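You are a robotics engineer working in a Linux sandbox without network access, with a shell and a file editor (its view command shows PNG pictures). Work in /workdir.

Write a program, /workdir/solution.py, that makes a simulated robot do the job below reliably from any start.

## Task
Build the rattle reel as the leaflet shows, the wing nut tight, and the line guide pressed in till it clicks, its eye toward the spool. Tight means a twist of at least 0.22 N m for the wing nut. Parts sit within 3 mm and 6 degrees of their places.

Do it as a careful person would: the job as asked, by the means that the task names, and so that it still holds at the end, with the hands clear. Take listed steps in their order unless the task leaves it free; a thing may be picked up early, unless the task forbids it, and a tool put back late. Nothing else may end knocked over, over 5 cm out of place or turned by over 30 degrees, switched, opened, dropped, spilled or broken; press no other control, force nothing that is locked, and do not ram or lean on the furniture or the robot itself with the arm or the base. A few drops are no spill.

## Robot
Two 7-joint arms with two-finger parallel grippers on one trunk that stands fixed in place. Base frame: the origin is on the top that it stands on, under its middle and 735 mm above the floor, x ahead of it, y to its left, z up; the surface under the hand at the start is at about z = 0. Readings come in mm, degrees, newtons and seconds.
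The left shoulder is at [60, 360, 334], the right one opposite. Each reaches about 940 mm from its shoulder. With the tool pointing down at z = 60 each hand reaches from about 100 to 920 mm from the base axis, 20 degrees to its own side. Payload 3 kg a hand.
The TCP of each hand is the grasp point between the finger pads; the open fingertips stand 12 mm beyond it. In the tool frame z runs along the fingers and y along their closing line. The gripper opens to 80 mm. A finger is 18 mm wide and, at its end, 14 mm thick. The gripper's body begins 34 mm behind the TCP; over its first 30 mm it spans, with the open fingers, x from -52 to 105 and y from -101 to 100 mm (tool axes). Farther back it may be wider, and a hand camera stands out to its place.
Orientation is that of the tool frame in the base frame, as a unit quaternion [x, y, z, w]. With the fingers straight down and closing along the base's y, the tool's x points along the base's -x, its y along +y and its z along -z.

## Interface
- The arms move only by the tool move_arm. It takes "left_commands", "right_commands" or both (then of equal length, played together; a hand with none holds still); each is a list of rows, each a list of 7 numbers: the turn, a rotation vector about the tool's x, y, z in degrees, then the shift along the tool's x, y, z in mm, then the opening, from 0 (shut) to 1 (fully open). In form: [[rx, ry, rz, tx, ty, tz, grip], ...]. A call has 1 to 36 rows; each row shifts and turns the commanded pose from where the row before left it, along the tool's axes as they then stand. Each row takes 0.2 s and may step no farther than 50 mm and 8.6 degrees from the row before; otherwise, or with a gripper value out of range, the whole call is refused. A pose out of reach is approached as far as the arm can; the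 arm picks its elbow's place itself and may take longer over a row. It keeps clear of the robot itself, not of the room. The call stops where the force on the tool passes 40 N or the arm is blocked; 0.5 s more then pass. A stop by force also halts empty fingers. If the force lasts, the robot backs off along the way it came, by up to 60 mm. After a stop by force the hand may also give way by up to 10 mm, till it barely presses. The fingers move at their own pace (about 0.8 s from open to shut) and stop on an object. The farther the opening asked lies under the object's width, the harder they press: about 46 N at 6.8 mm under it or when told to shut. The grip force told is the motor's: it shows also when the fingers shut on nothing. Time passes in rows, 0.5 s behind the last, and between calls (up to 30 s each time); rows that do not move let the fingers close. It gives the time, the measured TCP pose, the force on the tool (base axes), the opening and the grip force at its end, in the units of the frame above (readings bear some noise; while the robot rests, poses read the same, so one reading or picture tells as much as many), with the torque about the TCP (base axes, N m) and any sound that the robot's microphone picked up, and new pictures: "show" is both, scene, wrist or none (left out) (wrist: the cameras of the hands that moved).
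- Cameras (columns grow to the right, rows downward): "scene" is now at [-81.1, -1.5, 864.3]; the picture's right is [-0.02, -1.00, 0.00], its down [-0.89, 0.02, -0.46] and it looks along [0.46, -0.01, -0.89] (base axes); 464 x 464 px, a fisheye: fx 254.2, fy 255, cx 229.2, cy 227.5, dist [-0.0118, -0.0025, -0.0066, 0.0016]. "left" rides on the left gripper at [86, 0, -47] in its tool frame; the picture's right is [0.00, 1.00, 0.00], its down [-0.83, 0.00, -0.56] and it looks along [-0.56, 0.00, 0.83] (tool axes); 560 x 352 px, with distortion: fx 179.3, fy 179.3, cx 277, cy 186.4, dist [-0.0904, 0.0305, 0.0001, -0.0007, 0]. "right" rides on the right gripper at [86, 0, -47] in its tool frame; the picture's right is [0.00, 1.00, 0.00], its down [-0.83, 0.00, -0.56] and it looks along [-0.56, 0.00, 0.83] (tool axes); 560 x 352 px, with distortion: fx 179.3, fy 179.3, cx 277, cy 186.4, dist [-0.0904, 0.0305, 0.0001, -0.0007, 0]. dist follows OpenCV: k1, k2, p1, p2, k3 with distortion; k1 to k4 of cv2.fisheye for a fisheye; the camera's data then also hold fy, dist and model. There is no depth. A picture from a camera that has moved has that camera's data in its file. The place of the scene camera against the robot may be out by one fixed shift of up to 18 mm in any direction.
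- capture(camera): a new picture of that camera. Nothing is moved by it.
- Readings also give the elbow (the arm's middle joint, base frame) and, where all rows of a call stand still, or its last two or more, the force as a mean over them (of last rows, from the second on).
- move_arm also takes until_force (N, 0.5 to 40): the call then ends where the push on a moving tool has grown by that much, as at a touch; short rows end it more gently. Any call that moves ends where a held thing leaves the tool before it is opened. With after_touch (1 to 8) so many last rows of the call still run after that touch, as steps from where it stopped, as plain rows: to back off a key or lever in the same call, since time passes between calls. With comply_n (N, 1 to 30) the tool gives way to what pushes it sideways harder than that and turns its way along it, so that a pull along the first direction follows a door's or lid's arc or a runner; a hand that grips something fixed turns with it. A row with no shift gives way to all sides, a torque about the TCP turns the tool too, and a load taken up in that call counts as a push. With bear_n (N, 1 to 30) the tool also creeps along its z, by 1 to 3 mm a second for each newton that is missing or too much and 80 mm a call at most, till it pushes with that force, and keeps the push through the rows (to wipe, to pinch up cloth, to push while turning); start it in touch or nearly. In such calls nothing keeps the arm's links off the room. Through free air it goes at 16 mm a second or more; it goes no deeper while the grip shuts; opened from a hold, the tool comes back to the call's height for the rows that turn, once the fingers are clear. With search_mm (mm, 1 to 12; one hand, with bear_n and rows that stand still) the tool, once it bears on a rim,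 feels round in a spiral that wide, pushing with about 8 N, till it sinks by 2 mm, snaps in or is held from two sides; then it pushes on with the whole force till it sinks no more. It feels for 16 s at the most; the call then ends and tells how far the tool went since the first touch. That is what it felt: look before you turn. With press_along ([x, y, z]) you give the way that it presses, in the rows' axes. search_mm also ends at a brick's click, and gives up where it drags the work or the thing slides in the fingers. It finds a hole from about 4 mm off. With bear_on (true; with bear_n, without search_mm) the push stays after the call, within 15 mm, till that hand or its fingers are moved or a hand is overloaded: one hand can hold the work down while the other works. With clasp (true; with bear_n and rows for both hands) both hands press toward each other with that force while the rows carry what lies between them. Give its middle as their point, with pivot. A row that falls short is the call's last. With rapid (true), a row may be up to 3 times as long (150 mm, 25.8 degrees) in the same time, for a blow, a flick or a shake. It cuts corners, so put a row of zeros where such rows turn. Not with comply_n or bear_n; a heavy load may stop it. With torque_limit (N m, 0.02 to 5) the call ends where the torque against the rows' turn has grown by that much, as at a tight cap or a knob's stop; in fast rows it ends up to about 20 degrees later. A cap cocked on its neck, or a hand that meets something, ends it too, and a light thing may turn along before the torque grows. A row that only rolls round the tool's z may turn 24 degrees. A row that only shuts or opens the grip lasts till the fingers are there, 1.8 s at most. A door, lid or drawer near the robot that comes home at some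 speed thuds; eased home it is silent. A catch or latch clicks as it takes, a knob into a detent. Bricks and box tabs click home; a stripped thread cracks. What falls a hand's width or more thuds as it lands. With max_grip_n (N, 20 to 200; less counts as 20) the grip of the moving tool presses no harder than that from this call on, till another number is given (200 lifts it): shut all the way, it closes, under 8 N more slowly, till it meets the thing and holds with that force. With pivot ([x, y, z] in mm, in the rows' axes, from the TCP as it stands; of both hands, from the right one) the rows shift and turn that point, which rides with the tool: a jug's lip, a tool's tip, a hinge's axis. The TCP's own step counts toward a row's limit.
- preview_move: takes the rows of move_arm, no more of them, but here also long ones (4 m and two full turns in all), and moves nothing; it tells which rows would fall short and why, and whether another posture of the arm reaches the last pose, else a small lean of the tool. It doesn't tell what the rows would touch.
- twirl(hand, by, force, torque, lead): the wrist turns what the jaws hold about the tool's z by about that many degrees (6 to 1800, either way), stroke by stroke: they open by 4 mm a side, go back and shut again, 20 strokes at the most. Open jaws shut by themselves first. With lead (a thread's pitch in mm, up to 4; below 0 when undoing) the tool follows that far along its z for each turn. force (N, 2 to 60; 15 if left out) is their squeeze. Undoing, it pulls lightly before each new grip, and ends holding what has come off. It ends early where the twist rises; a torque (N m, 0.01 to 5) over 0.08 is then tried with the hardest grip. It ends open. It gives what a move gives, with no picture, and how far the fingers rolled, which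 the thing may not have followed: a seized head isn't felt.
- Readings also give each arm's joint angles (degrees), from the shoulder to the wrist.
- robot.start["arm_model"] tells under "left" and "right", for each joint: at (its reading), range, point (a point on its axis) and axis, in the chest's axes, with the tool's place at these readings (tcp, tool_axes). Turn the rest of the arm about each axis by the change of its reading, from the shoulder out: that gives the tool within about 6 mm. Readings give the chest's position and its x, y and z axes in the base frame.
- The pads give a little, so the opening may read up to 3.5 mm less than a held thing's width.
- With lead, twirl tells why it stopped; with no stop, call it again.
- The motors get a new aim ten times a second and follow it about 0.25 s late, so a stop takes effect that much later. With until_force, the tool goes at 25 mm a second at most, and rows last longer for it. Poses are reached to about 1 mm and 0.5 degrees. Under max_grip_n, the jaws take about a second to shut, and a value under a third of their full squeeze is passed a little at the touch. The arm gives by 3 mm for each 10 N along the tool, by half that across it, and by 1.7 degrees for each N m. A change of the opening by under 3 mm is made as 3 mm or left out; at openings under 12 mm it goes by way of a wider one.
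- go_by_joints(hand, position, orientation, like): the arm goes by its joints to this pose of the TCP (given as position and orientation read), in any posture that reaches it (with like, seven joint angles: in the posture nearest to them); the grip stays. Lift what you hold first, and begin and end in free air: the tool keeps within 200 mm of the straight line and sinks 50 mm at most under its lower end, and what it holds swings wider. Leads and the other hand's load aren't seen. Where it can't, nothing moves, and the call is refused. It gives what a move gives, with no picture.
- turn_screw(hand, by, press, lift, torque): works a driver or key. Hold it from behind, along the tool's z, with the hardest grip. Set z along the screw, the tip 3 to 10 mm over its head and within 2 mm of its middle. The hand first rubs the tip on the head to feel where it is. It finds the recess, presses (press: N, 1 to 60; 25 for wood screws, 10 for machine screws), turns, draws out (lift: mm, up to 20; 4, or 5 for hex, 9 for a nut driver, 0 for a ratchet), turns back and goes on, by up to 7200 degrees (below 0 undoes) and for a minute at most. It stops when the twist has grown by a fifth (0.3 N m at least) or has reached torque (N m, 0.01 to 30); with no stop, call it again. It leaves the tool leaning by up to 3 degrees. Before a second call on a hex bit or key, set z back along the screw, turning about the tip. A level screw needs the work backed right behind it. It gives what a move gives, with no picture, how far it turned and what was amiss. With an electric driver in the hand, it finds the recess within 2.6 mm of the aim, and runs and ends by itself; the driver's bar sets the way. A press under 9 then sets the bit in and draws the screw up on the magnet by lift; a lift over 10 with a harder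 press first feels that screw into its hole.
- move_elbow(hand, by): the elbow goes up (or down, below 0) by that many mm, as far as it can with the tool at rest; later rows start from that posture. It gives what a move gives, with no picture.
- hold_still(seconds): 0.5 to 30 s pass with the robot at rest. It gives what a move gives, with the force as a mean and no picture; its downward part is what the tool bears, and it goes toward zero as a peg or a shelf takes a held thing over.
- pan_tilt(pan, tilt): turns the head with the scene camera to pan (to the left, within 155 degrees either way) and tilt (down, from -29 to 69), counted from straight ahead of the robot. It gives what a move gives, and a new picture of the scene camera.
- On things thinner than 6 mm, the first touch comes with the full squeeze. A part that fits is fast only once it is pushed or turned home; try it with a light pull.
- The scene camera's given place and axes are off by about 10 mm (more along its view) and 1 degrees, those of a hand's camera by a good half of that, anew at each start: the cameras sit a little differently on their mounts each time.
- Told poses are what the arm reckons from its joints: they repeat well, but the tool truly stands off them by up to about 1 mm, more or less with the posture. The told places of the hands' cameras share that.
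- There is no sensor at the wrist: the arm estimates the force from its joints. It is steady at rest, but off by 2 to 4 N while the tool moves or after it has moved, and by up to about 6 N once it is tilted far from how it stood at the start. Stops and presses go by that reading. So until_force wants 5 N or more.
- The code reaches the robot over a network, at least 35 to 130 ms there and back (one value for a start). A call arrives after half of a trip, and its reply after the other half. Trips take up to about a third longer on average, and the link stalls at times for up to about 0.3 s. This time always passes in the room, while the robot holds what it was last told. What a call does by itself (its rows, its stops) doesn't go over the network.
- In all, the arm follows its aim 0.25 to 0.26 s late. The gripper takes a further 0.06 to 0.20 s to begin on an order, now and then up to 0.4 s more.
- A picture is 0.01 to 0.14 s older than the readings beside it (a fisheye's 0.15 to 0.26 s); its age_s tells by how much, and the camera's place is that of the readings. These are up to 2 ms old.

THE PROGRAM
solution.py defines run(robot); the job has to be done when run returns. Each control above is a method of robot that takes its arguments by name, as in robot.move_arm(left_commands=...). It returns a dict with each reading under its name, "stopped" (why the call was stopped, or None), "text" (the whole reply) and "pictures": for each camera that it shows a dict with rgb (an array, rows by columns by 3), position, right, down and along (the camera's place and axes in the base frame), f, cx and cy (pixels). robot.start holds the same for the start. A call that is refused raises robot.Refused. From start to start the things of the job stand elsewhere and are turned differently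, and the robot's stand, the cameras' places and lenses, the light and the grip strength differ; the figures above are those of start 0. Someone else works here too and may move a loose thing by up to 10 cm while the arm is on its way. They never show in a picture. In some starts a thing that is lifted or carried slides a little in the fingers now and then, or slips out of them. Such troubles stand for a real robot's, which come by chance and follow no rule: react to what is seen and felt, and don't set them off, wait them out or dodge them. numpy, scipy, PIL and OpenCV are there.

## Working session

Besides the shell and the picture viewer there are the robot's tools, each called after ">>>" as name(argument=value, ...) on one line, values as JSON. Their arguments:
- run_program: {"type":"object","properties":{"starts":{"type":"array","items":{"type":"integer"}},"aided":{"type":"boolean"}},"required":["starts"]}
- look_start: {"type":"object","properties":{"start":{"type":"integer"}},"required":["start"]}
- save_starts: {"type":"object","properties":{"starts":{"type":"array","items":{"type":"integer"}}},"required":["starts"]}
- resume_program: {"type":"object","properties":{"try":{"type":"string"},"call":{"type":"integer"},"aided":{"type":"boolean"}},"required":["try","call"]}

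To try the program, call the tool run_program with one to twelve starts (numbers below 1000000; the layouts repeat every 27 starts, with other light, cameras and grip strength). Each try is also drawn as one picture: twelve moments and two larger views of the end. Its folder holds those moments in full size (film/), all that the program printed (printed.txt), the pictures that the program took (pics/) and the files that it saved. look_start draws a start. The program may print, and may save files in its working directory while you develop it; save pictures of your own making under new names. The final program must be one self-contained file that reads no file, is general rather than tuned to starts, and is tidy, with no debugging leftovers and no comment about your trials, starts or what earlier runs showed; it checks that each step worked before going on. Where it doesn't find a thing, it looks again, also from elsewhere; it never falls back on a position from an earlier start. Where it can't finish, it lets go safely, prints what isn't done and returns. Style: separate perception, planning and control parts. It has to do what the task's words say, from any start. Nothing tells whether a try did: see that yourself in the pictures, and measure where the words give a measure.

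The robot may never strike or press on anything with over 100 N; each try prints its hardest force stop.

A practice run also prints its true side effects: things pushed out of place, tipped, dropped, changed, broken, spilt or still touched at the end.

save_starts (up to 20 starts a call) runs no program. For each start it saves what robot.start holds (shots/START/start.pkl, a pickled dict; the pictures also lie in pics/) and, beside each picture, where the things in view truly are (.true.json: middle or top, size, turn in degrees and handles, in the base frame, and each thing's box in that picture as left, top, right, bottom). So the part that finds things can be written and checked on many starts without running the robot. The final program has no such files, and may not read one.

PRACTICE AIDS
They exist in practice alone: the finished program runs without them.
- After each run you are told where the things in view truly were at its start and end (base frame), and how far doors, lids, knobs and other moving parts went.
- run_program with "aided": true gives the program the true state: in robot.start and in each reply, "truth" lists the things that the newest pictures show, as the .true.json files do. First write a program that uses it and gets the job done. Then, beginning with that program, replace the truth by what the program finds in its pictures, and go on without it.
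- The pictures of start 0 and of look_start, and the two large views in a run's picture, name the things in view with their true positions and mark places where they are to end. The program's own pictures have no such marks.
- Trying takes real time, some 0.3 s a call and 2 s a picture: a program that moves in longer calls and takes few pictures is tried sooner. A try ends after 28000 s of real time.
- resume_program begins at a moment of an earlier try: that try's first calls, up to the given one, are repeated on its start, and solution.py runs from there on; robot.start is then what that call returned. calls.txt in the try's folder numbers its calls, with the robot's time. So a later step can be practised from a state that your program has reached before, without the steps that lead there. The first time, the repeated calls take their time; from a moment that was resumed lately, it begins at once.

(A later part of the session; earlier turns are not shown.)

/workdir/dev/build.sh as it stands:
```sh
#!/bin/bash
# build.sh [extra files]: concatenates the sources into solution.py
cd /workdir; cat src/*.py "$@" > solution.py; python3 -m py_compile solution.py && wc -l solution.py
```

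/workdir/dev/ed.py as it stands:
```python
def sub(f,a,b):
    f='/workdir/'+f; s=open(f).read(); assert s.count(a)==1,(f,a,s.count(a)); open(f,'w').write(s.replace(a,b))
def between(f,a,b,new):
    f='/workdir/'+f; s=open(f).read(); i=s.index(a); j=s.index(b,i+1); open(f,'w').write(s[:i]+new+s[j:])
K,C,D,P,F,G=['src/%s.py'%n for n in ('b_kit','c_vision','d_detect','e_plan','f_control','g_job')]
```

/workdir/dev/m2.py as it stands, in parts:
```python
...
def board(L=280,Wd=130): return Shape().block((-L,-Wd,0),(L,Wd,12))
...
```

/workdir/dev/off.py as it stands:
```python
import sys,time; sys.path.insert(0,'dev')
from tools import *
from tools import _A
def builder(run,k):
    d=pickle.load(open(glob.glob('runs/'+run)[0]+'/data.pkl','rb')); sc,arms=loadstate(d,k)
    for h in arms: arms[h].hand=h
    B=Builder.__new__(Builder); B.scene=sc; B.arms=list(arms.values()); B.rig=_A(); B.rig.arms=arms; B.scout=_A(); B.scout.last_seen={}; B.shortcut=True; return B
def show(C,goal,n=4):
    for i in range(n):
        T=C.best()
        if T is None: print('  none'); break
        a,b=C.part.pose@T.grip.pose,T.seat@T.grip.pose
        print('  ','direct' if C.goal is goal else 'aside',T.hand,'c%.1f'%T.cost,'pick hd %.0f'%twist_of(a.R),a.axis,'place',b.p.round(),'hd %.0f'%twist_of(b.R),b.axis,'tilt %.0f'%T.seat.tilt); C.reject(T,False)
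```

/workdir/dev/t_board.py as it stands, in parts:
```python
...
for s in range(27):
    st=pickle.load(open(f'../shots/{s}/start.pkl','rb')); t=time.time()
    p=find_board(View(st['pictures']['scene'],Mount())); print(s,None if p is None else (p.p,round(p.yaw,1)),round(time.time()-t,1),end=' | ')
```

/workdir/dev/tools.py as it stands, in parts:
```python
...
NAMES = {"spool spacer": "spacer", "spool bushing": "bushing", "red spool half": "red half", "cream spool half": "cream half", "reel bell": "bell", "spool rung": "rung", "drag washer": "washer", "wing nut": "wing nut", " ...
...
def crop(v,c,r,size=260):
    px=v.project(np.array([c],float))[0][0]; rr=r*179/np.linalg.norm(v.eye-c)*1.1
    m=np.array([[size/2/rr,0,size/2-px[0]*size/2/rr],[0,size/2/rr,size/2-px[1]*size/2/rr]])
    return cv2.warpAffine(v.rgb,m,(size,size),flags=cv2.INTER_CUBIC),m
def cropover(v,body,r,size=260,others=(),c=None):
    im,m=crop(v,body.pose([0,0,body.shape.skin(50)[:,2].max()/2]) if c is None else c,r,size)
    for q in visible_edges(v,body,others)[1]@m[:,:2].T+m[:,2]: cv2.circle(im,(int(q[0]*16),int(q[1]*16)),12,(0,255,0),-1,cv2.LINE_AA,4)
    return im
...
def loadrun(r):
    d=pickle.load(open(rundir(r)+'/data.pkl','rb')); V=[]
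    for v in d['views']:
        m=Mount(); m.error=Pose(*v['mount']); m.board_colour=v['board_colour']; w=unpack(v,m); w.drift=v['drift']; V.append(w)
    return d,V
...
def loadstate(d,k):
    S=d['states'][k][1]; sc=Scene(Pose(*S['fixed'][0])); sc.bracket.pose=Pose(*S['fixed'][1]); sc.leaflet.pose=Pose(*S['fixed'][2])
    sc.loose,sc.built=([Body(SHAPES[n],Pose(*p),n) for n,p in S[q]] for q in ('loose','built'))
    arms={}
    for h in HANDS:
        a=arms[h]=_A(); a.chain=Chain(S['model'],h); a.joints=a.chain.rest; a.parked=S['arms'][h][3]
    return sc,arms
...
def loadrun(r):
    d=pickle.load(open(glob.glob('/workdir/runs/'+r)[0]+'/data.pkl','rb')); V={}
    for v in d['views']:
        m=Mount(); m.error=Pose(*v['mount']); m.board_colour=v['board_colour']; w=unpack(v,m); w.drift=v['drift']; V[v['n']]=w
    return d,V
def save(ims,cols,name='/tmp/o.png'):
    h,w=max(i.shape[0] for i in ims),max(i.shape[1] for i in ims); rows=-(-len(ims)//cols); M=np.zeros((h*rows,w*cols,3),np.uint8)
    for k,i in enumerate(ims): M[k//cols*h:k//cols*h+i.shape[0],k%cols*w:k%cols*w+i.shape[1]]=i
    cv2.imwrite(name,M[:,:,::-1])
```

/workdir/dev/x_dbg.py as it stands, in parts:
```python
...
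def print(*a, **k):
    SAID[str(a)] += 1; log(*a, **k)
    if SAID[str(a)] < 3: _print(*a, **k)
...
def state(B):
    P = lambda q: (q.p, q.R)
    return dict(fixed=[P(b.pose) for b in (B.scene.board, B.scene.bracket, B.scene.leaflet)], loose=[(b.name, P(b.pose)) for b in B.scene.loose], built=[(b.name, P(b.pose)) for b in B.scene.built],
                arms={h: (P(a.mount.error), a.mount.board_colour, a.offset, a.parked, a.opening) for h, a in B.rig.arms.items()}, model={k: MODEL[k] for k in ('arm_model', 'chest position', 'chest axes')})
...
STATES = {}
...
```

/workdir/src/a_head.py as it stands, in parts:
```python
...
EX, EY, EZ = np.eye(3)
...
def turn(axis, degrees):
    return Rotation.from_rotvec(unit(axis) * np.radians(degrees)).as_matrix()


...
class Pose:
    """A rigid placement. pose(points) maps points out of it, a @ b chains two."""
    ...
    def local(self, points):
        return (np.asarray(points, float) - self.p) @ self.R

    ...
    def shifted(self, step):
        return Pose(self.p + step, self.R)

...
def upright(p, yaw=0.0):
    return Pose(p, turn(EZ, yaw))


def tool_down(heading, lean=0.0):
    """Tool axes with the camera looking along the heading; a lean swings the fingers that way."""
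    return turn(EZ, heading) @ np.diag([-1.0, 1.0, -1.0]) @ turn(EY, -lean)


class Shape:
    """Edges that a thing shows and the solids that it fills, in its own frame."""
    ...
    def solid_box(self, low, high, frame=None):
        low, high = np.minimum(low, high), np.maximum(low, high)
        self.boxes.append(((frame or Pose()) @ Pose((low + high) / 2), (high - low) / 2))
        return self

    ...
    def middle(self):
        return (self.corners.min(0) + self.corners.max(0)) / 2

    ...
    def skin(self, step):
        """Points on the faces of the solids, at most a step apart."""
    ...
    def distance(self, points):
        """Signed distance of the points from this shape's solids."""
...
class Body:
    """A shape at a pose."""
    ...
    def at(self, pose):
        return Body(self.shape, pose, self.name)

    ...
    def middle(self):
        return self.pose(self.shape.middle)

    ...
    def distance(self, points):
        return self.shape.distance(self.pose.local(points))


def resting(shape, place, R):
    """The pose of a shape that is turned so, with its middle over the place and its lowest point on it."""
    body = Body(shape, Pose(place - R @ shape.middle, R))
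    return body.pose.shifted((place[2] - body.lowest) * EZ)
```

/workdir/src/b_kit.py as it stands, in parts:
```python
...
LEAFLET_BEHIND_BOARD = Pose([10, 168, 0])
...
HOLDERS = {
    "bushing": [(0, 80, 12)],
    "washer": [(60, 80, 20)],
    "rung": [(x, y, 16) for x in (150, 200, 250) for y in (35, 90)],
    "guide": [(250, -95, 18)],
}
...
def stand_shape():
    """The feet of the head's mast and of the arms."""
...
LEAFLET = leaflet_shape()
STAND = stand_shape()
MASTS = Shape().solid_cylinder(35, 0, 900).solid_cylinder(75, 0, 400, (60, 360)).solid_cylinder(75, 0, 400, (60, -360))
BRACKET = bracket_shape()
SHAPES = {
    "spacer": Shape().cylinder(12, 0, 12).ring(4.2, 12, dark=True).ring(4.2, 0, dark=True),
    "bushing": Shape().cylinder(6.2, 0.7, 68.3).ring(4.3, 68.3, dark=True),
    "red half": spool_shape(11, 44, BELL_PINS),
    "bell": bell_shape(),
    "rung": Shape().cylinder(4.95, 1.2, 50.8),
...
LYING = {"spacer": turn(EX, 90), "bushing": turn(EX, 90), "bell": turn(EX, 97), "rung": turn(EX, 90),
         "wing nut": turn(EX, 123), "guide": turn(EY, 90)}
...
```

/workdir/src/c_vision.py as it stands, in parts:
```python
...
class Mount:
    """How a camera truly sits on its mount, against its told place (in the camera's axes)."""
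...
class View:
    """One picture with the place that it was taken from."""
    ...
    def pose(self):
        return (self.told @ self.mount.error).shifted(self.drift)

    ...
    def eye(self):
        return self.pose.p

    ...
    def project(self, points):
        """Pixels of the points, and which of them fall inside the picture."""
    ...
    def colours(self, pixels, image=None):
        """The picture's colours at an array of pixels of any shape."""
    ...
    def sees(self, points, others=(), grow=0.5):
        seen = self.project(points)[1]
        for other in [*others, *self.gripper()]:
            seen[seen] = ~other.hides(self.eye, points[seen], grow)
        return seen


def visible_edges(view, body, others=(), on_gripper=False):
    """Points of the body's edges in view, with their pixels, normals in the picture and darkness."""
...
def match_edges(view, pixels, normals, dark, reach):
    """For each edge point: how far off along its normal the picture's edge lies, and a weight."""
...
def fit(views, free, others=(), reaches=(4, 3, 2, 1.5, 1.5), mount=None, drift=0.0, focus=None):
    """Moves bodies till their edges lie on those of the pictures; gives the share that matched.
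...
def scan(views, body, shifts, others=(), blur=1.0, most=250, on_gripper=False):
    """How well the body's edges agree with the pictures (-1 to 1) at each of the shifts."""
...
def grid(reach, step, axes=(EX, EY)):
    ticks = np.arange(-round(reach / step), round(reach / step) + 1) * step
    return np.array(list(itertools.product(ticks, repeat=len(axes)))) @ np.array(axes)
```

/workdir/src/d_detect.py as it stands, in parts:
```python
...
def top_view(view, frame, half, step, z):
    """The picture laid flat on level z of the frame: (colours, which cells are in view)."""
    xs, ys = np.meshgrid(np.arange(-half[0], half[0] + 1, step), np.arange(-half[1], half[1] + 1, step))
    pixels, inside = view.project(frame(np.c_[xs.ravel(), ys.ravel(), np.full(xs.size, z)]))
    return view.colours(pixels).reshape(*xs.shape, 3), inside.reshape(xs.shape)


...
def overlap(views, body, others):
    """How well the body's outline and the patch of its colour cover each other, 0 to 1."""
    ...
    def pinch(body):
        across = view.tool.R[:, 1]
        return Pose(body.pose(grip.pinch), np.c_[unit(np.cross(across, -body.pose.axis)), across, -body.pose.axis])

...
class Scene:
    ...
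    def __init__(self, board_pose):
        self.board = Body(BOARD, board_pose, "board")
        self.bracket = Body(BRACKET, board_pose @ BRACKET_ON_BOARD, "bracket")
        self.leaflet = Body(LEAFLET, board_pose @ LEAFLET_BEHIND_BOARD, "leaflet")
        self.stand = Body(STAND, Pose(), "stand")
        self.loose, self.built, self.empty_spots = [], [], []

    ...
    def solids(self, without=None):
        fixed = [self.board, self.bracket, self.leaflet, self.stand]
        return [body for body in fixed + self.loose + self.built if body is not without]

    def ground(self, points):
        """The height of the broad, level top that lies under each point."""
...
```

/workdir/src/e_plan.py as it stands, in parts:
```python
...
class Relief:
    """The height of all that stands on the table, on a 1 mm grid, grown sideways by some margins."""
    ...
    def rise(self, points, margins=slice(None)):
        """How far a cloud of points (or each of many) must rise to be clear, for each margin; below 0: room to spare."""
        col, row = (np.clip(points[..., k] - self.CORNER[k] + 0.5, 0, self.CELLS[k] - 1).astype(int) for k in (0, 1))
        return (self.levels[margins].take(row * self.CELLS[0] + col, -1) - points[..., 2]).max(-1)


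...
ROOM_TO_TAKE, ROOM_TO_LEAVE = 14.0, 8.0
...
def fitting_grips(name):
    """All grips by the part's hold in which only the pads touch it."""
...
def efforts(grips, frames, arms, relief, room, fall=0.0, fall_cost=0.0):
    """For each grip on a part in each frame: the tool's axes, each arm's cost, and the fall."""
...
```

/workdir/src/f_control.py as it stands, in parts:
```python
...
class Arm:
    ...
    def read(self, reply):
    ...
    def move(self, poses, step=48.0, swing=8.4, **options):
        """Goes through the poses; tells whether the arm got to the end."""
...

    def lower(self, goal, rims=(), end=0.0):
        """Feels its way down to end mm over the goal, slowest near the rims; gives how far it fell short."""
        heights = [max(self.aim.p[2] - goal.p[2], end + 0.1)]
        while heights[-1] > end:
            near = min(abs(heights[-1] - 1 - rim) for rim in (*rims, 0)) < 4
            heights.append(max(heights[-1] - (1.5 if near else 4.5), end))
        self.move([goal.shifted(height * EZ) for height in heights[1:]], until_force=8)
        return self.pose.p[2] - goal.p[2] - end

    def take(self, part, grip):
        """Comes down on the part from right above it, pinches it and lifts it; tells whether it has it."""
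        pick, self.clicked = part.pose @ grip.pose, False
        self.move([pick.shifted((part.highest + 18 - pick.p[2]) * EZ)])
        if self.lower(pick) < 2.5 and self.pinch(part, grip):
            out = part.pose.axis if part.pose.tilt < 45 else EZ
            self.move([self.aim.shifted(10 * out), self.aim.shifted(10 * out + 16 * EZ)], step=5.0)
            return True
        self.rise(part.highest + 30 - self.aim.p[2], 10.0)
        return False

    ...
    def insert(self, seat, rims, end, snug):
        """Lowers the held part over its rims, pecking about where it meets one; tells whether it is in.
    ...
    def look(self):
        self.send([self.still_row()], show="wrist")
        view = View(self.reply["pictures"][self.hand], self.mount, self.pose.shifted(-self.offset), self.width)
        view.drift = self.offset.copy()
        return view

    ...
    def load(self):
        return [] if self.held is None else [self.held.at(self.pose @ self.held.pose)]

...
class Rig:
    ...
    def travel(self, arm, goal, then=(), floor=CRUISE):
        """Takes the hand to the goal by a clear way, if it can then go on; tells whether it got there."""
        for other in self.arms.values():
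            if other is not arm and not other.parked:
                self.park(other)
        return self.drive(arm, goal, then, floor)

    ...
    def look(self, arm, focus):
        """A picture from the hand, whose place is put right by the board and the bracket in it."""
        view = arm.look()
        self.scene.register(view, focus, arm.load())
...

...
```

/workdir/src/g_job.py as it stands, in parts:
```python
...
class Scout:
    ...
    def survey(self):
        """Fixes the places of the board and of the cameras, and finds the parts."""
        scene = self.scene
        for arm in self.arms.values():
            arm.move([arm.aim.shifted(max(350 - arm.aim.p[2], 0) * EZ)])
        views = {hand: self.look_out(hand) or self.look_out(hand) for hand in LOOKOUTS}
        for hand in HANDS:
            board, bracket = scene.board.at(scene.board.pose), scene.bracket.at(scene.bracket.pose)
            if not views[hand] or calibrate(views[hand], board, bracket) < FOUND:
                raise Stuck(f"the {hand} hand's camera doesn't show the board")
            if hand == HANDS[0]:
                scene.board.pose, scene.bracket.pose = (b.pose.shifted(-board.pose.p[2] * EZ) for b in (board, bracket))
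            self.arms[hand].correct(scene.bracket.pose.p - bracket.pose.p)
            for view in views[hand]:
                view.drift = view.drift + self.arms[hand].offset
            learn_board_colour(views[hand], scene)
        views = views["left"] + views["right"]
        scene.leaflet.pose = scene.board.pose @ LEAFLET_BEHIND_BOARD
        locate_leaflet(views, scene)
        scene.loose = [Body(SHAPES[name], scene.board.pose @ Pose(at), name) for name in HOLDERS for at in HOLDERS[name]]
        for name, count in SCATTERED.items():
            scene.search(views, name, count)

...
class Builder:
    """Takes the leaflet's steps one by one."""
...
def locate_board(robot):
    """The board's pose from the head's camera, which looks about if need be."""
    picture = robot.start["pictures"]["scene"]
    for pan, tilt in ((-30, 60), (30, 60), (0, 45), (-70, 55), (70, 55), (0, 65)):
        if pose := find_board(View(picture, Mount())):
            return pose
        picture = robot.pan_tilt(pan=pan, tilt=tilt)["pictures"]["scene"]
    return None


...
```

View /tmp/o.png

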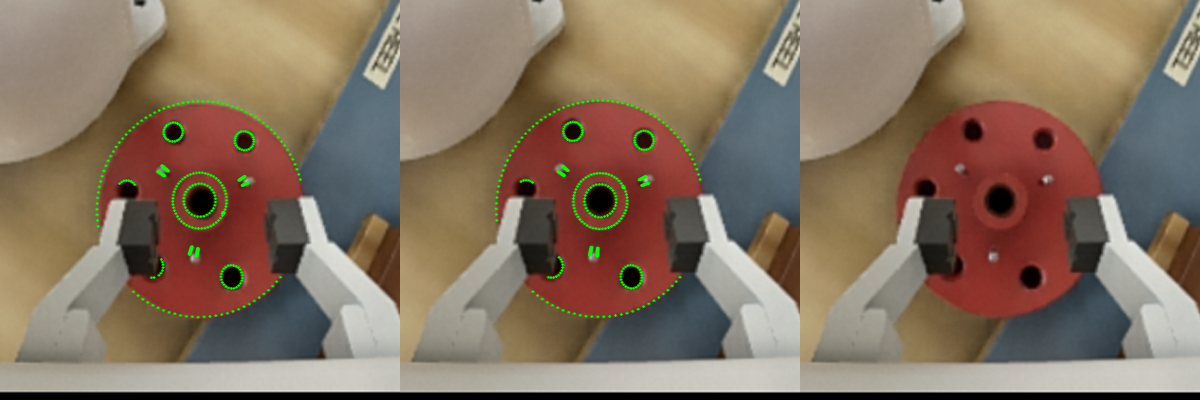

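```bash
cd /workdir; python3 - <<'E'
import sys; sys.path.insert(0,'dev')
from ed import *
sub(F,'''    def lower(self, goal, rims=(), end=0.0):''','''    def lower(self, goal, rims=(), end=0.0, up=EZ):''')
sub(F,'''self.move([goal.shifted(height * EZ) for height in heights[1:]], until_force=8)''','''self.move([goal.shifted(height * up / up[2]) for height in heights[1:]], until_force=8)''')
sub(F,'''        self.move([pick.shifted((part.highest + 18 - pick.p[2]) * EZ)])
        if self.lower(pick) < 2.5 and self.pinch(part, grip):
            out = part.pose.axis if part.pose.tilt < 45 else EZ
            self.move([self.aim.shifted(10 * out), self.aim.shifted(10 * out + 16 * EZ)], step=5.0)
''','''        up = part.pose.axis if part.pose.tilt < 25 else EZ
        self.move([pick.shifted((part.highest + 18 - pick.p[2]) * up / up[2])])
        if self.lower(pick, up=up) < 2.5 and self.pinch(part, grip):
            self.move([self.aim.shifted(10 * up), self.aim.shifted(10 * up + 16 * EZ)], step=5.0)
''')
E
cat > dev/t.py <<'E'
from off import *
ims=[]
for run,P in (('044_start109',[(295,-145,21),(398,-230,38),(518,-244,56),(238,-161,37)]),('044_start118',[(594,-388,5),(313,-186,75),(337,-199,57)])):
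    d,V=loadrun(run); print([k for k in d['states'] if str(k)[0] in 'de'])
    for p in P:
        p=np.array(p,float)
        c=[(np.linalg.norm(v.eye-p),n) for n,v in V.items() if v.sees(p[None])[0] and any(np.linalg.norm(p-t['centre'])<3 for t in v.meta['truth'])]
        for dist,n in sorted(c)[:12:2]:
            im=crop(V[n],p,50,170)[0]; cv2.putText(im,'%d d%d'%(n,dist),(2,14),0,.45,(255,255,0)); ims.append(im)
        while len(ims)%6: ims.append(np.zeros((170,170,3),np.uint8))
save(ims,6)
E
python3 -c "import sys;sys.path.insert(0,'dev');exec(open('dev/t.py').read())"
```

```text
['d92', 'd115', 'd138', 'd161', 'd184', 'd207', 'd230', 'd253', 'end']
['d96', 'd119', 'd143', 'd167', 'd190', 'd213', 'd236', 'd259', 'end']
```

View /tmp/o.png

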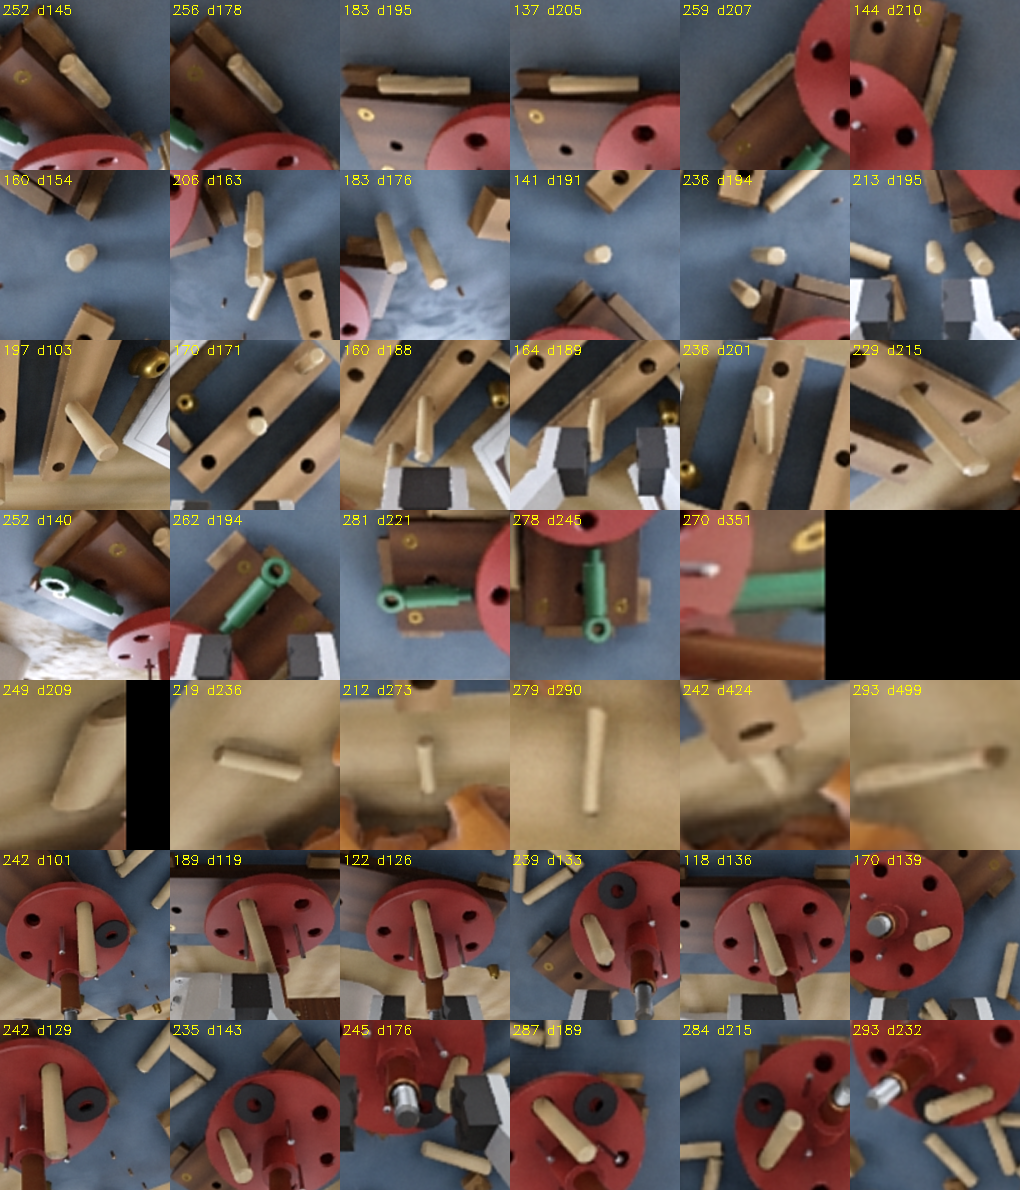

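```bash
cd /workdir; ls shots | tr '\n' ' '; cat > dev/t.py <<'E'
from off import *
ims=[]
for s in sorted(os.listdir('shots'),key=int)[:12]:
    st=pickle.load(open(f'shots/{s}/start.pkl','rb')); v=View(st['pictures']['scene'],Mount())
    im,ins=top_view(v,upright([380,-200,0],-45),(640,480),4.0,10); im=np.clip(im,0,255).astype(np.uint8)[::-1].copy(); cv2.putText(im,s,(2,14),0,.5,(255,255,0)); ims.append(im)
save(ims,4)
E
python3 -c "import sys;sys.path.insert(0,'dev');exec(open('dev/t.py').read())"
```

```text
0 1 10 11 12 13 14 15 16 17 18 19 2 20 21 22 23 24 25 26 3 4 5 6 7 8 9 
```

View /tmp/o.png

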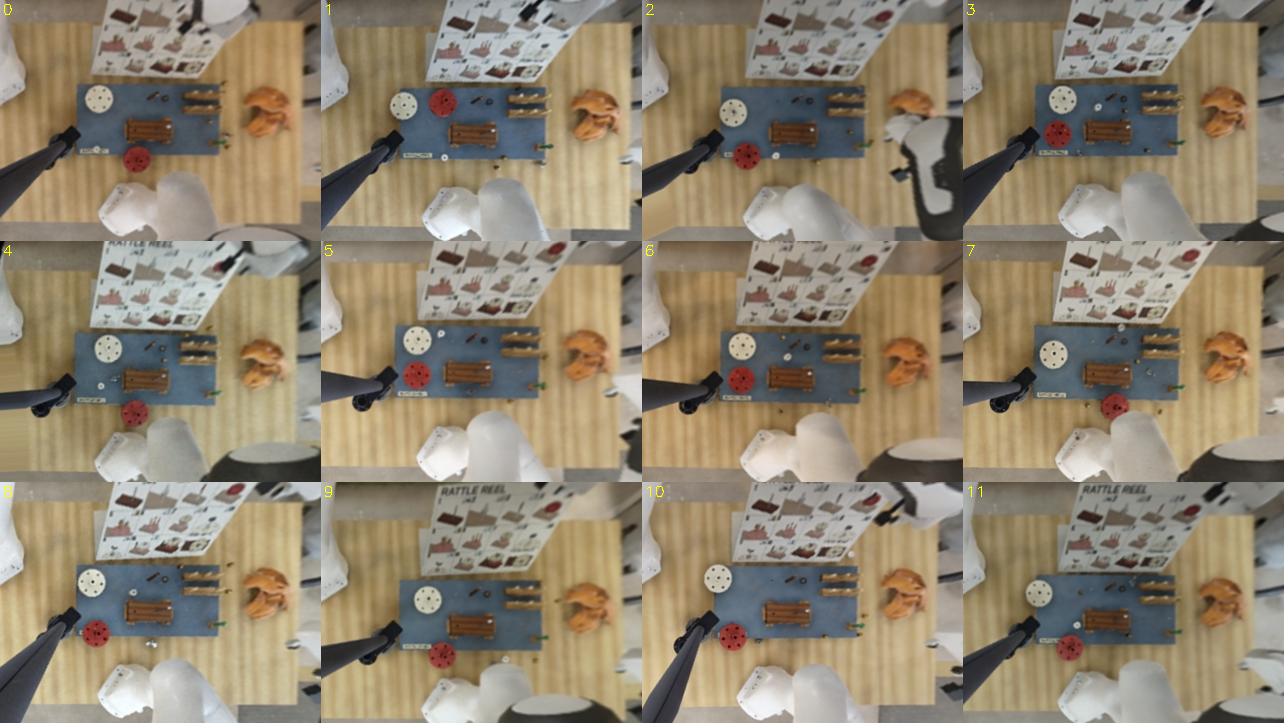

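```bash
cd /workdir; cat > dev/t.py <<'E'
from off import *
ims=[]
for run in ('044_start118','044_start109'):
    d,V=loadrun(run); sc,_=loadstate(d,'end')
    xs,ys=np.meshgrid(np.arange(300,620,4.),np.arange(-160,200,4.)); H=np.zeros(xs.shape)
    for z in range(0,160,5):
        P=sc.board.pose(np.c_[xs.ravel(),ys.ravel(),np.full(xs.size,z)]); yes=np.zeros(xs.size); cnt=np.zeros(xs.size)
        for n,v in list(V.items())[::2]:
            s=v.sees(P,[sc.board,sc.leaflet],2)
            t=v.colours(v.project(P[s])[0],v.tones)-v.mount.board_colour
            yes[s]+=(t[:,0]>0.45)&(t[:,1]<-0.5); cnt[s]+=1
        occ=((yes>0.8*cnt)&(cnt>3)).reshape(xs.shape); H[occ]=z
        if occ.any() and z%10==0: print(z,xs[occ].min(),xs[occ].max(),ys[occ].min(),ys[occ].max())
E
python3 -c "import sys;sys.path.insert(0,'dev');exec(open('dev/t.py').read())"
```

```text
0 300.0 596.0 -128.0 116.0
10 308.0 588.0 -68.0 112.0
20 372.0 532.0 -56.0 116.0
30 368.0 532.0 -56.0 108.0
40 368.0 584.0 -160.0 100.0
50 348.0 588.0 -160.0 76.0
60 336.0 568.0 -160.0 68.0
70 352.0 496.0 -156.0 68.0
80 356.0 496.0 -156.0 52.0
90 348.0 420.0 -140.0 40.0
0 384.0 616.0 -56.0 128.0
10 372.0 592.0 -56.0 124.0
20 364.0 568.0 -36.0 112.0
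30 360.0 516.0 -48.0 108.0
40 356.0 464.0 -44.0 104.0
50 344.0 480.0 -20.0 88.0
60 352.0 448.0 -4.0 84.0
70 356.0 368.0 36.0 60.0
80 348.0 356.0 36.0 56.0
```

```bash
cd /workdir; python3 - <<'E'
import sys; sys.path.insert(0,'dev')
from ed import *
sub(K,'''STAND = stand_shape()
''','''STAND = stand_shape()
# In the board's frame: the table beyond its far end, where other people's things lie and the hands stay high.
CLUTTER = Shape().solid_box((368, -140, 0), (620, 140, 60)).solid_box((385, -140, 0), (620, 140, 85))
''')
sub(D,'''        self.stand = Body(STAND, Pose(), "stand")
''','''        self.stand, self.clutter = Body(STAND, Pose(), "stand"), Body(CLUTTER, board_pose, "clutter")
''')
sub(D,'''fixed = [self.board, self.bracket, self.leaflet, self.stand]''','''fixed = [self.board, self.bracket, self.leaflet, self.stand, self.clutter]''')
sub(G,'''        scene.leaflet.pose = scene.board.pose @ LEAFLET_BEHIND_BOARD
''','''        scene.leaflet.pose, scene.clutter.pose = scene.board.pose @ LEAFLET_BEHIND_BOARD, scene.board.pose
''')
E
cat > dev/t.py <<'E'
from off import *
import json
B=builder('044_start118',0); sc=B.scene
for s in range(27):
    T={}
    for f in glob.glob(f'shots/{s}/pics/*.true.json'):
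        for t in json.load(open(f))['things']: T[(t['name'],tuple(t['centre']))]=t
    for t in T.values():
        q=sc.board.pose.local(t['centre'])
        if q[0]>285 and t['name'] in NAMES:
            n=NAMES[t['name']]; b=Body(SHAPES[n],resting(SHAPES[n],np.array([*t['centre'][:2],0.]),turn(EZ,t['yaw'])),n)
            sc.loose=[x for x in sc.loose if x.name in HOLDERS]+[b]; g=fitting_grips(n); out=[]
            for bodies in (sc.solids(b),[x for x in sc.solids(b) if x is not sc.clutter]):
                out.append((efforts(g,[b.pose],B.arms,Relief(bodies),ROOM_TO_TAKE)[1][:,:,0]+[x.cost for x in g]).min())
            print(s,n,q.round(),t['tilt'],np.round(out,1))
E
python3 -c "import sys;sys.path.insert(0,'dev');exec(open('dev/t.py').read())"
```

```text
0 bell [ 316. -107.    9.] 0 [0.3 0.1]
0 bell [300. 144.   9.] 0 [0.2 0.2]
0 wing nut [309. -60.  10.] 0 [2.4 0.1]
2 bell [311. -76.   9.] 0 [0.4 0.2]
3 bell [300.  85.   7.] 97 [1.  0.5]
5 bell [308.  22.   9.] 0 [0.1 0.1]
5 bell [305. -98.   9.] 0 [0.3 0.3]
8 bell [325. 142.   9.] 0 [0.8 0. ]
8 bell [319.  37.   9.] 0 [0.4 0.1]
9 bell [348.  59.   9.] 0 [2.3 0.1]
10 bell [ 293. -127.    9.] 0 [0.8 0.8]
10 bell [314. -55.   9.] 0 [0.1 0.1]
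11 bell [294.  44.   9.] 0 [2.2 1.2]
12 wing nut [293. 165.  10.] 0 [inf 1.3]
13 wing nut [295. 173.  10.] 0 [0.3 0.1]
15 spacer [352. -35.   6.] 0 [2.5 0. ]
15 bell [ 319. -146.    9.] 0 [0.3 0.1]
17 bell [ 343. -105.    9.] 0 [1.6 0. ]
17 wing nut [301.  21.  10.] 0 [inf inf]
20 bell [290. -50.   9.] 0 [1.9 1.9]
20 bell [312.  28.   9.] 0 [0.4 0.2]
22 bell [303.  57.   9.] 0 [0.8 0.5]
23 wing nut [295.  67.  13.] 20 [inf inf]
24 spacer [358.  37.   6.] 0 [inf  0.]
24 wing nut [325. -95.  10.] 0 [inf  0.]
26 bell [331. -33.   9.] 0 [0.9 0. ]
```

```bash
cd /workdir; cat > dev/x_e.py <<'E'
def _assemble(B):
    sc=B.scene; arm=B.rig.arms['right']; arm.opening=0
    STATES['end']=(ROBOT.n,state(B))
    for hd in (0,90,180,270):
        if B.rig.travel(arm,sc.board.pose@Pose([400,30,190],tool_down(hd,-20))): arm.look()
    for x,y in ((420,60),(390,30),(375,40)):
        B.rig.travel(arm,sc.board.pose@Pose([x,y,130],tool_down(0)))
        short=arm.lower(sc.board.pose@Pose([x,y,20],tool_down(0))); print(x,y,arm.pose.p,arm.force,arm.reply['stopped']); arm.look(); arm.rise(130-arm.aim.p[2],20)
Builder.assemble=_assemble
E
dev/build.sh dev/rec.py dev/x_dbg.py dev/x_e.py
```

```text
2357 solution.py
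```

>>> run_program(starts=[24], aided=true)

```text
start 24: the program ran to its end; ended at 132 s after 59 calls; force stops 0; side effects: none; picture: runs/045_start24/film.png
truly, at the start (base frame, mm): spool spacer middle [600.0, -394.0, 6.0], turned -94.0 degrees; spool bushing middle [377.0, -111.0, 47.0], turned -45.0 degrees; red spool half middle [130.0, -124.0, 34.0], turned -69.0 degrees; cream spool half middle [220.0, 46.0, 24.0], turned 58.0 degrees; reel bell middle [393.0, -464.0, 7.0], turned -158.0 degrees; reel bell middle [240.0, -265.0, 21.0], turned -116.0 degrees; reel bell middle [374.0, -279.0, 21.0], turned 59.0 degrees; spool rung middle [451.0, -249.0, 42.0], turned -45.0 degrees; spool rung middle [487.0, -284.0, 42.0], turned -45.0 degrees; spool rung middle [522.0, -320.0, 42.0], turned -45.0 degrees; spool rung middle [490.0, -210.0, 42.0], turned -45.0 degrees; spool rung middle [525.0, -245.0, 42.0], turned -45.0 degrees; spool rung middle [561.0, -281.0, 42.0], turned -45.0 degrees; drag washer middle [419.0, -153.0, 22.0], turned -45.0 degrees; wing nut middle [484.0, -464.0, 10.0], turned -1.0 degrees; line guide middle [430.0, -411.0, 49.0], turned -45.0 degrees
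truly, at the end (base frame, mm): spool spacer middle [601.0, -394.0, 6.0], turned -94.0 degrees; spool bushing middle [377.0, -111.0, 47.0], turned -45.0 degrees; red spool half middle [130.0, -124.0, 34.0], turned -69.0 degrees; cream spool half middle [220.0, 46.0, 24.0], turned 58.0 degrees; reel bell middle [393.0, -464.0, 7.0], turned -158.0 degrees; reel bell middle [240.0, -265.0, 21.0], turned -116.0 degrees; reel bell middle [374.0, -279.0, 21.0], turned 59.0 degrees; spool rung middle [451.0, -249.0, 42.0], turned -45.0 degrees; spool rung middle [487.0, -284.0, 42.0], turned -45.0 degrees; spool rung middle [522.0, -320.0, 42.0], turned -45.0 degrees; spool rung middle [490.0, -210.0, 42.0], turned -45.0 degrees; spool rung middle [525.0, -245.0, 42.0], turned -45.0 degrees; spool rung middle [561.0, -281.0, 42.0], turned -45.0 degrees; drag washer middle [419.0, -153.0, 22.0], turned -45.0 degrees; wing nut middle [484.0, -464.0, 10.0], turned -1.0 degrees; line guide middle [430.0, -411.0, 49.0], turned -45.0 degrees
420 60 [ 660.3 -421.1   20.5] [ 1.1 -1.1  2.2] None
390 30 [ 618.1 -420.5   20.2] [-0.8 -1.2  0.4] None
375 40 [ 614.8 -402.8   22.4] [-1.6 -0.9  4. ] None
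END call 59 t 132 short 0 11
```

```bash
cd /workdir; cat > dev/t.py <<'E'
from off import *
d,V=loadrun('045_start24'); ks=[k for k in V if k>27]; print(ks)
save([cv2.resize(V[k].rgb,None,fx=.75,fy=.75) for k in ks][-6:],3)
E
python3 -c "import sys;sys.path.insert(0,'dev');exec(open('dev/t.py').read())"
```

```text
[32, 35, 38, 42, 46, 51, 56]
```

View /tmp/o.png

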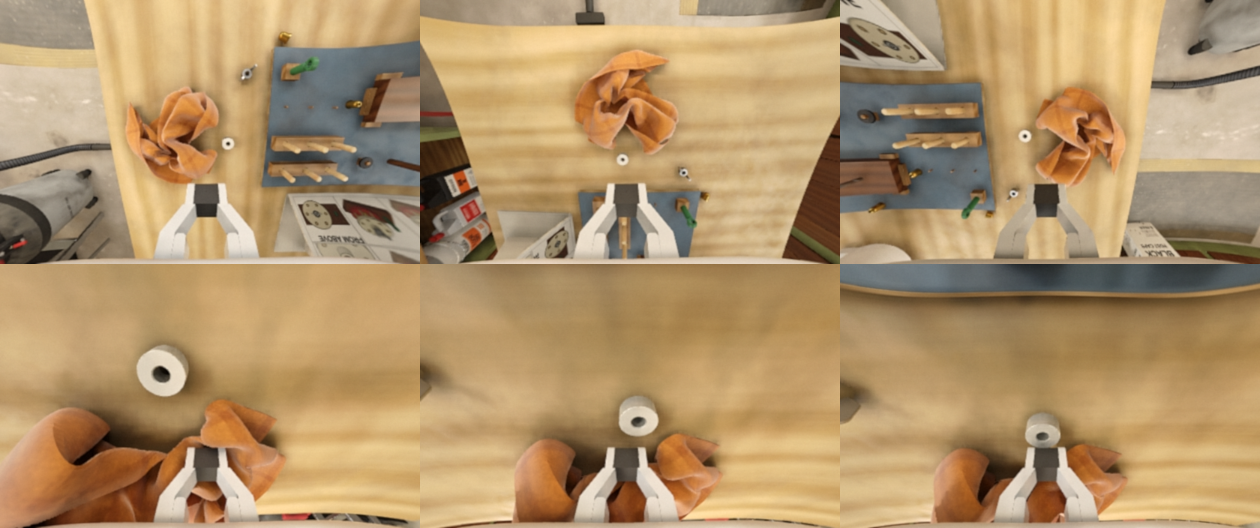

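```bash
cd /workdir; python3 - <<'E'
import sys; sys.path.insert(0,'dev')
from ed import *
between(K,"# In the board's frame: the table beyond","MASTS =","")
sub(D,'''        self.stand, self.clutter = Body(STAND, Pose(), "stand"), Body(CLUTTER, board_pose, "clutter")
''','''        self.stand = Body(STAND, Pose(), "stand")
''')
sub(D,''', self.stand, self.clutter]''',''', self.stand]''')
sub(G,'''        scene.leaflet.pose, scene.clutter.pose = scene.board.pose @ LEAFLET_BEHIND_BOARD, scene.board.pose
''','''        scene.leaflet.pose = scene.board.pose @ LEAFLET_BEHIND_BOARD
''')
E
cat > dev/t.py <<'E'
from off import *
def rod(name,t,sgn=1):
    L=SHAPES[name].middle[2]; R=turn(EZ,t['yaw'])
    return t
for run in ('044_start109','044_start118','043_start101','043_start104'):
    d,V=loadrun(run); v=V[max(V)]
    T={}
    for w in list(V.values())[-9:]:
        for t in w.meta['truth']:
            if NAMES.get(t['name']) in ('rung','bushing','guide') and t['tilt']>3: T[tuple(t['centre'])]=t
    for t in T.values(): print(run,{k:t[k] for k in t if k!='box'})
E
python3 -c "import sys;sys.path.insert(0,'dev');exec(open('dev/t.py').read())"
```

```text
044_start109 {'name': 'spool rung', 'centre': [295.0, -145.0, 21.0], 'size': [10.0, 10.0, 52.0], 'yaw': -151.0, 'tilt': 100, 'foot_top_z': [10.0, 33.0]}
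044_start109 {'name': 'spool rung', 'centre': [427.0, -277.0, 17.0], 'size': [10.0, 10.0, 52.0], 'yaw': 10.0, 'tilt': 90, 'foot_top_z': [12.0, 22.0]}
044_start109 {'name': 'spool rung', 'centre': [517.0, -177.0, 17.0], 'size': [10.0, 10.0, 52.0], 'yaw': -50.0, 'tilt': 90, 'foot_top_z': [10.0, 24.0]}
044_start109 {'name': 'line guide', 'centre': [238.0, -161.0, 37.0], 'size': [13.0, 18.0, 61.0], 'yaw': -132.0, 'tilt': 90, 'foot_top_z': [29.0, 46.0]}
044_start118 {'name': 'spool rung', 'centre': [362.0, -146.0, 17.0], 'size': [10.0, 10.0, 52.0], 'yaw': 139.0, 'tilt': 90, 'foot_top_z': [12.0, 22.0]}
044_start118 {'name': 'spool rung', 'centre': [397.0, -169.0, 17.0], 'size': [10.0, 10.0, 52.0], 'yaw': 161.0, 'tilt': 90, 'foot_top_z': [10.0, 24.0]}
044_start118 {'name': 'spool rung', 'centre': [594.0, -388.0, 5.0], 'size': [10.0, 10.0, 52.0], 'yaw': -132.0, 'tilt': 90, 'foot_top_z': [-1.0, 11.0]}
044_start118 {'name': 'spool rung', 'centre': [313.0, -186.0, 75.0], 'size': [10.0, 10.0, 52.0], 'yaw': -109.0, 'tilt': 21, 'foot_top_z': [48.0, 101.0]}
044_start118 {'name': 'spool rung', 'centre': [350.0, -113.0, 17.0], 'size': [10.0, 10.0, 52.0], 'yaw': -103.0, 'tilt': 90, 'foot_top_z': [10.0, 24.0]}
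044_start118 {'name': 'spool rung', 'centre': [330.0, -135.0, 17.0], 'size': [10.0, 10.0, 52.0], 'yaw': 32.0, 'tilt': 90, 'foot_top_z': [12.0, 23.0]}
044_start118 {'name': 'line guide', 'centre': [184.0, -100.0, 18.0], 'size': [13.0, 18.0, 61.0], 'yaw': 49.0, 'tilt': 90, 'foot_top_z': [10.0, 27.0]}
043_start101 {'name': 'spool bushing', 'centre': [283.0, -203.0, 37.0], 'size': [13.0, 13.0, 69.0], 'yaw': -69.0, 'tilt': 90, 'foot_top_z': [29.0, 45.0]}
043_start104 {'name': 'spool bushing', 'centre': [185.0, -76.0, 18.0], 'size': [13.0, 13.0, 69.0], 'yaw': 30.0, 'tilt': 90, 'foot_top_z': [10.0, 26.0]}
```

```bash
cd /workdir; cat > dev/t.py <<'E'
from off import *
def outline_peaks(views,name,scene,place,reach,most):
    found=[]; others=scene.solids(); shape=SHAPES[name]
    for tile in place*[1,1,0]+grid(reach,32):
        shifts=grid(16,2); shifts[:,2]=scene.ground(tile+shifts); level=shifts[:,2].max(); shifts[:,2]-=level
        seen=[v for v in views if v.sees((tile+(level+8)*EZ)[None],others)[0]]
        if len(seen)<2: continue
        for R in [np.eye(3)]+[turn(EZ,y)@LYING[name] for y in range(0,180,12)]:
            b=Body(shape,resting(shape,tile+level*EZ,R),name)
            s=scan(seen,b,shifts,most=50); k=s.argmax(); found.append((s[k],b.at(b.pose.shifted(shifts[k])),seen))
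    found.sort(key=lambda x:-x[0]); out=[]
    for s,b,seen in found:
        if len(out)>=most: break
        if all(np.linalg.norm(b.middle-o[1].middle)>15 for o in out):
            pts=b.pose(b.shape.skin(4)); depth=min(o.distance(pts).min() for o in others)
            if depth>-2.5: out.append((s,b,seen))
    return out
def case(run,key,ks,name,reach=128):
    d,V=loadrun(run); sc,_=loadstate(d,key); views=[V[k] for k in ks] if ks else [V[k] for k in V if k>d['states'][key][0]][:3]
    place=np.mean([v.tool.p for v in views],0); t0=time.time()
    T={tuple(t['centre']):t for v in views for t in v.meta['truth'] if NAMES.get(t['name'])==name and not any(np.linalg.norm(b.middle-t['centre'])<5 for b in sc.loose+sc.built)}
    out=outline_peaks(views,name,sc,place,reach,7); print(run,key,place.round(),'%.0fs'%(time.time()-t0),[(c,t['tilt']) for c,t in T.items()])
    for s,b,seen in out:
        sh=fit(seen,[(b,(3,3,1,3,3,8),Pose(b.middle))],sc.solids(),reaches=(4,3,2,1.5)); ok=min(np.linalg.norm(b.middle-c) for c in T)
        print('   %s scan %.2f share %.2f ov %.2f n%d'%('TRUE ' if ok<4 else 'near ' if ok<25 else '     ',s,sh,overlap(seen,b,sc.solids()),len(seen)),b.middle.round(),round(b.pose.tilt))
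case('044_start109','d161',None,'rung'); case('044_start118','d213',None,'rung'); case('043_start101','c78',None,'bushing'); case('043_start104','c78',None,'bushing')
E
python3 -c "import sys;sys.path.insert(0,'dev');exec(open('dev/t.py').read())"
```

```text
044_start109 d161 [ 479. -230.  131.] 5s [((295.0, -145.0, 21.0), 100), ((398.0, -230.0, 38.0), 0), ((517.0, -177.0, 17.0), 90), ((518.0, -244.0, 56.0), 0)]
   TRUE  scan 0.66 share 0.96 ov 0.28 n3 [ 517. -177.   17.] 90
   TRUE  scan 0.65 share 0.80 ov 0.20 n2 [ 397. -230.   37.] 2
   TRUE  scan 0.53 share 0.76 ov 0.23 n3 [ 519. -244.   56.] 0
         scan 0.47 share 0.82 ov 0.02 n2 [ 351. -261.   16.] 90
         scan 0.43 share 0.45 ov 0.16 n3 [ 460. -246.   31.] 90
         scan 0.42 share 0.04 ov 0.02 n3 [ 374. -108.   37.] 1
         scan 0.41 share 0.33 ov 0.00 n2 [ 353. -247.   36.] 91
044_start118 d213 [ 492. -298.  131.] 6s [((397.0, -169.0, 17.0), 90), ((594.0, -388.0, 5.0), 90), ((396.0, -173.0, 27.0), 86), ((313.0, -186.0, 75.0), 21), ((351.0, -113.0, 17.0), 90), ((332.0, -134.0, 17.0), 90)]
   TRUE  scan 0.51 share 0.54 ov 0.18 n3 [ 595. -387.    5.] 90
         scan 0.42 share 0.41 ov 0.06 n2 [ 562. -191.    3.] 90
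         scan 0.32 share 0.03 ov 0.00 n2 [ 455. -273.   17.] 90
         scan 0.30 share 0.02 ov 0.00 n3 [ 476. -297.   17.] 91
         scan 0.30 share 0.28 ov 0.18 n3 [ 625. -433.    5.] 92
         scan 0.28 share 0.03 ov 0.00 n3 [ 494. -315.   17.] 90
         scan 0.28 share 0.13 ov 0.11 n3 [ 609. -442.    4.] 87
043_start101 c78 [ 304. -215.  130.] 7s [((283.0, -203.0, 37.0), 90)]
   TRUE  scan 0.58 share 0.43 ov 0.02 n3 [ 284. -204.   38.] 87
         scan 0.33 share 0.17 ov 0.00 n3 [196. -90.  18.] 95
         scan 0.32 share 0.45 ov 0.00 n3 [ 448. -274.   14.] 87
         scan 0.32 share 0.15 ov 0.01 n2 [ 292. -264.   18.] 92
         scan 0.30 share 0.10 ov 0.12 n3 [ 284. -146.   38.] 92
         scan 0.30 share 0.21 ov 0.00 n3 [ 448. -264.   35.] 86
         scan 0.28 share 0.25 ov 0.16 n2 [ 294. -199.   66.] 1
043_start104 c78 [ 325. -189.  115.] 5s [((379.0, -125.0, 18.0), 90)]
   TRUE  scan 0.50 share 0.35 ov 0.24 n2 [ 380. -124.   19.] 91
         scan 0.35 share 0.19 ov 0.22 n2 [ 286. -133.   17.] 88
         scan 0.35 share 0.19 ov 0.01 n2 [ 250. -235.   18.] 91
         scan 0.32 share 0.29 ov 0.02 n2 [ 470. -295.   18.] 91
   near  scan 0.32 share 0.30 ov 0.12 n3 [ 363. -141.   17.] 92
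         scan 0.30 share 0.37 ov 0.14 n2 [ 402. -100.   18.] 89
   near  scan 0.27 share 0.14 ov 0.06 n3 [ 380. -142.   17.] 93
```

```bash
cd /workdir; cat > dev/t.py <<'E'
from off import *
ims=[]
for run,c,ks in (('043_start101',(283,-203,31.),(81,84,87,92)),('043_start104',(379,-125,12.),(81,88)),('043_start104',(185,-76,12.),(98,108,111,116))):
    d,V=loadrun(run); sc,_=loadstate(d,'c78'); views=[V[k] for k in ks]
    best=max((scan(views,b,grid(2,1),sc.solids()).max(),y,b) for y in range(0,180,2) for b in [Body(SHAPES['bushing'],resting(SHAPES['bushing'],np.array(c),turn(EZ,y)@LYING['bushing']),'bushing')]); b=best[2]
    print(best[0],fit(views,[(b,(3,3,0.5,1,1,8),Pose(b.middle))],sc.solids(),reaches=(2,1.5,1.5)),b.middle,b.pose.tilt)
    for v in views:
        ims.append(cropover(v,b,42,250,sc.solids(),b.middle))
        pts,px,nr,dk=visible_edges(v,b,sc.solids()); m,w=match_edges(v,px,nr,dk,1.5); print(len(px),'w',w.mean().round(2),'ok',(abs(m)<.7).mean().round(2))
        P=b.pose([[0,0,z] for z in range(8,62,4)]); P=np.vstack([P+k*np.cross(b.pose.axis,EZ) for k in (-4,-2,0,2,4)]); P=P[v.sees(P,sc.solids())]
        print('   tones',np.percentile(v.colours(v.project(P)[0],v.tones)-v.mount.board_colour,[15,50,85],axis=0).T.ravel())
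save(ims,5)
E
python3 -c "import sys;sys.path.insert(0,'dev');exec(open('dev/t.py').read())"
```

```text
0.6085321426161162 0.5065034031867981 [ 283.51 -202.74   36.79] 89.57236433143503
150 w 0.56 ok 0.86
   tones [ 0.45  0.52  0.58 -0.67 -0.56 -0.47 -0.35 -0.15  0.19]
96 w 0.98 ok 0.45
   tones [ 0.45  0.5   0.57 -0.68 -0.52 -0.45 -0.35 -0.06  0.17]
175 w 0.79 ok 0.65
   tones [ 0.4   0.45  0.48 -0.53 -0.5  -0.41  0.    0.16  0.27]
148 w 0.76 ok 0.79
   tones [ 0.39  0.47  0.54 -0.62 -0.53 -0.41 -0.26 -0.03  0.19]
0.6938656731334952 0.48670539259910583 [ 379.52 -124.22   17.79] 89.8236768803711
159 w 0.94 ok 0.62
   tones [ 0.44  0.61  0.65 -0.75 -0.57 -0.44 -0.62 -0.49  0.11]
182 w 0.79 ok 0.62
   tones [ 0.38  0.44  0.54 -0.57 -0.47 -0.41 -0.16  0.25  0.44]
0.6251276011404521 0.5329491496086121 [186.15 -75.81  17.32] 89.675397967612
156 w 0.79 ok 0.59
   tones [ 0.37  0.55  0.65 -0.7  -0.59 -0.39 -0.61 -0.25  0.39]
150 w 0.65 ok 0.84
   tones [ 0.5   0.61  0.63 -0.74 -0.66 -0.55 -0.7  -0.5  -0.04]
179 w 0.92 ok 0.92
   tones [ 0.37  0.53  0.61 -0.68 -0.62 -0.4  -0.56 -0.18  0.41]
156 w 0.94 ok 0.41
   tones [ 0.39  0.55  0.61 -0.66 -0.52 -0.41 -0.53 -0.23  0.35]
```

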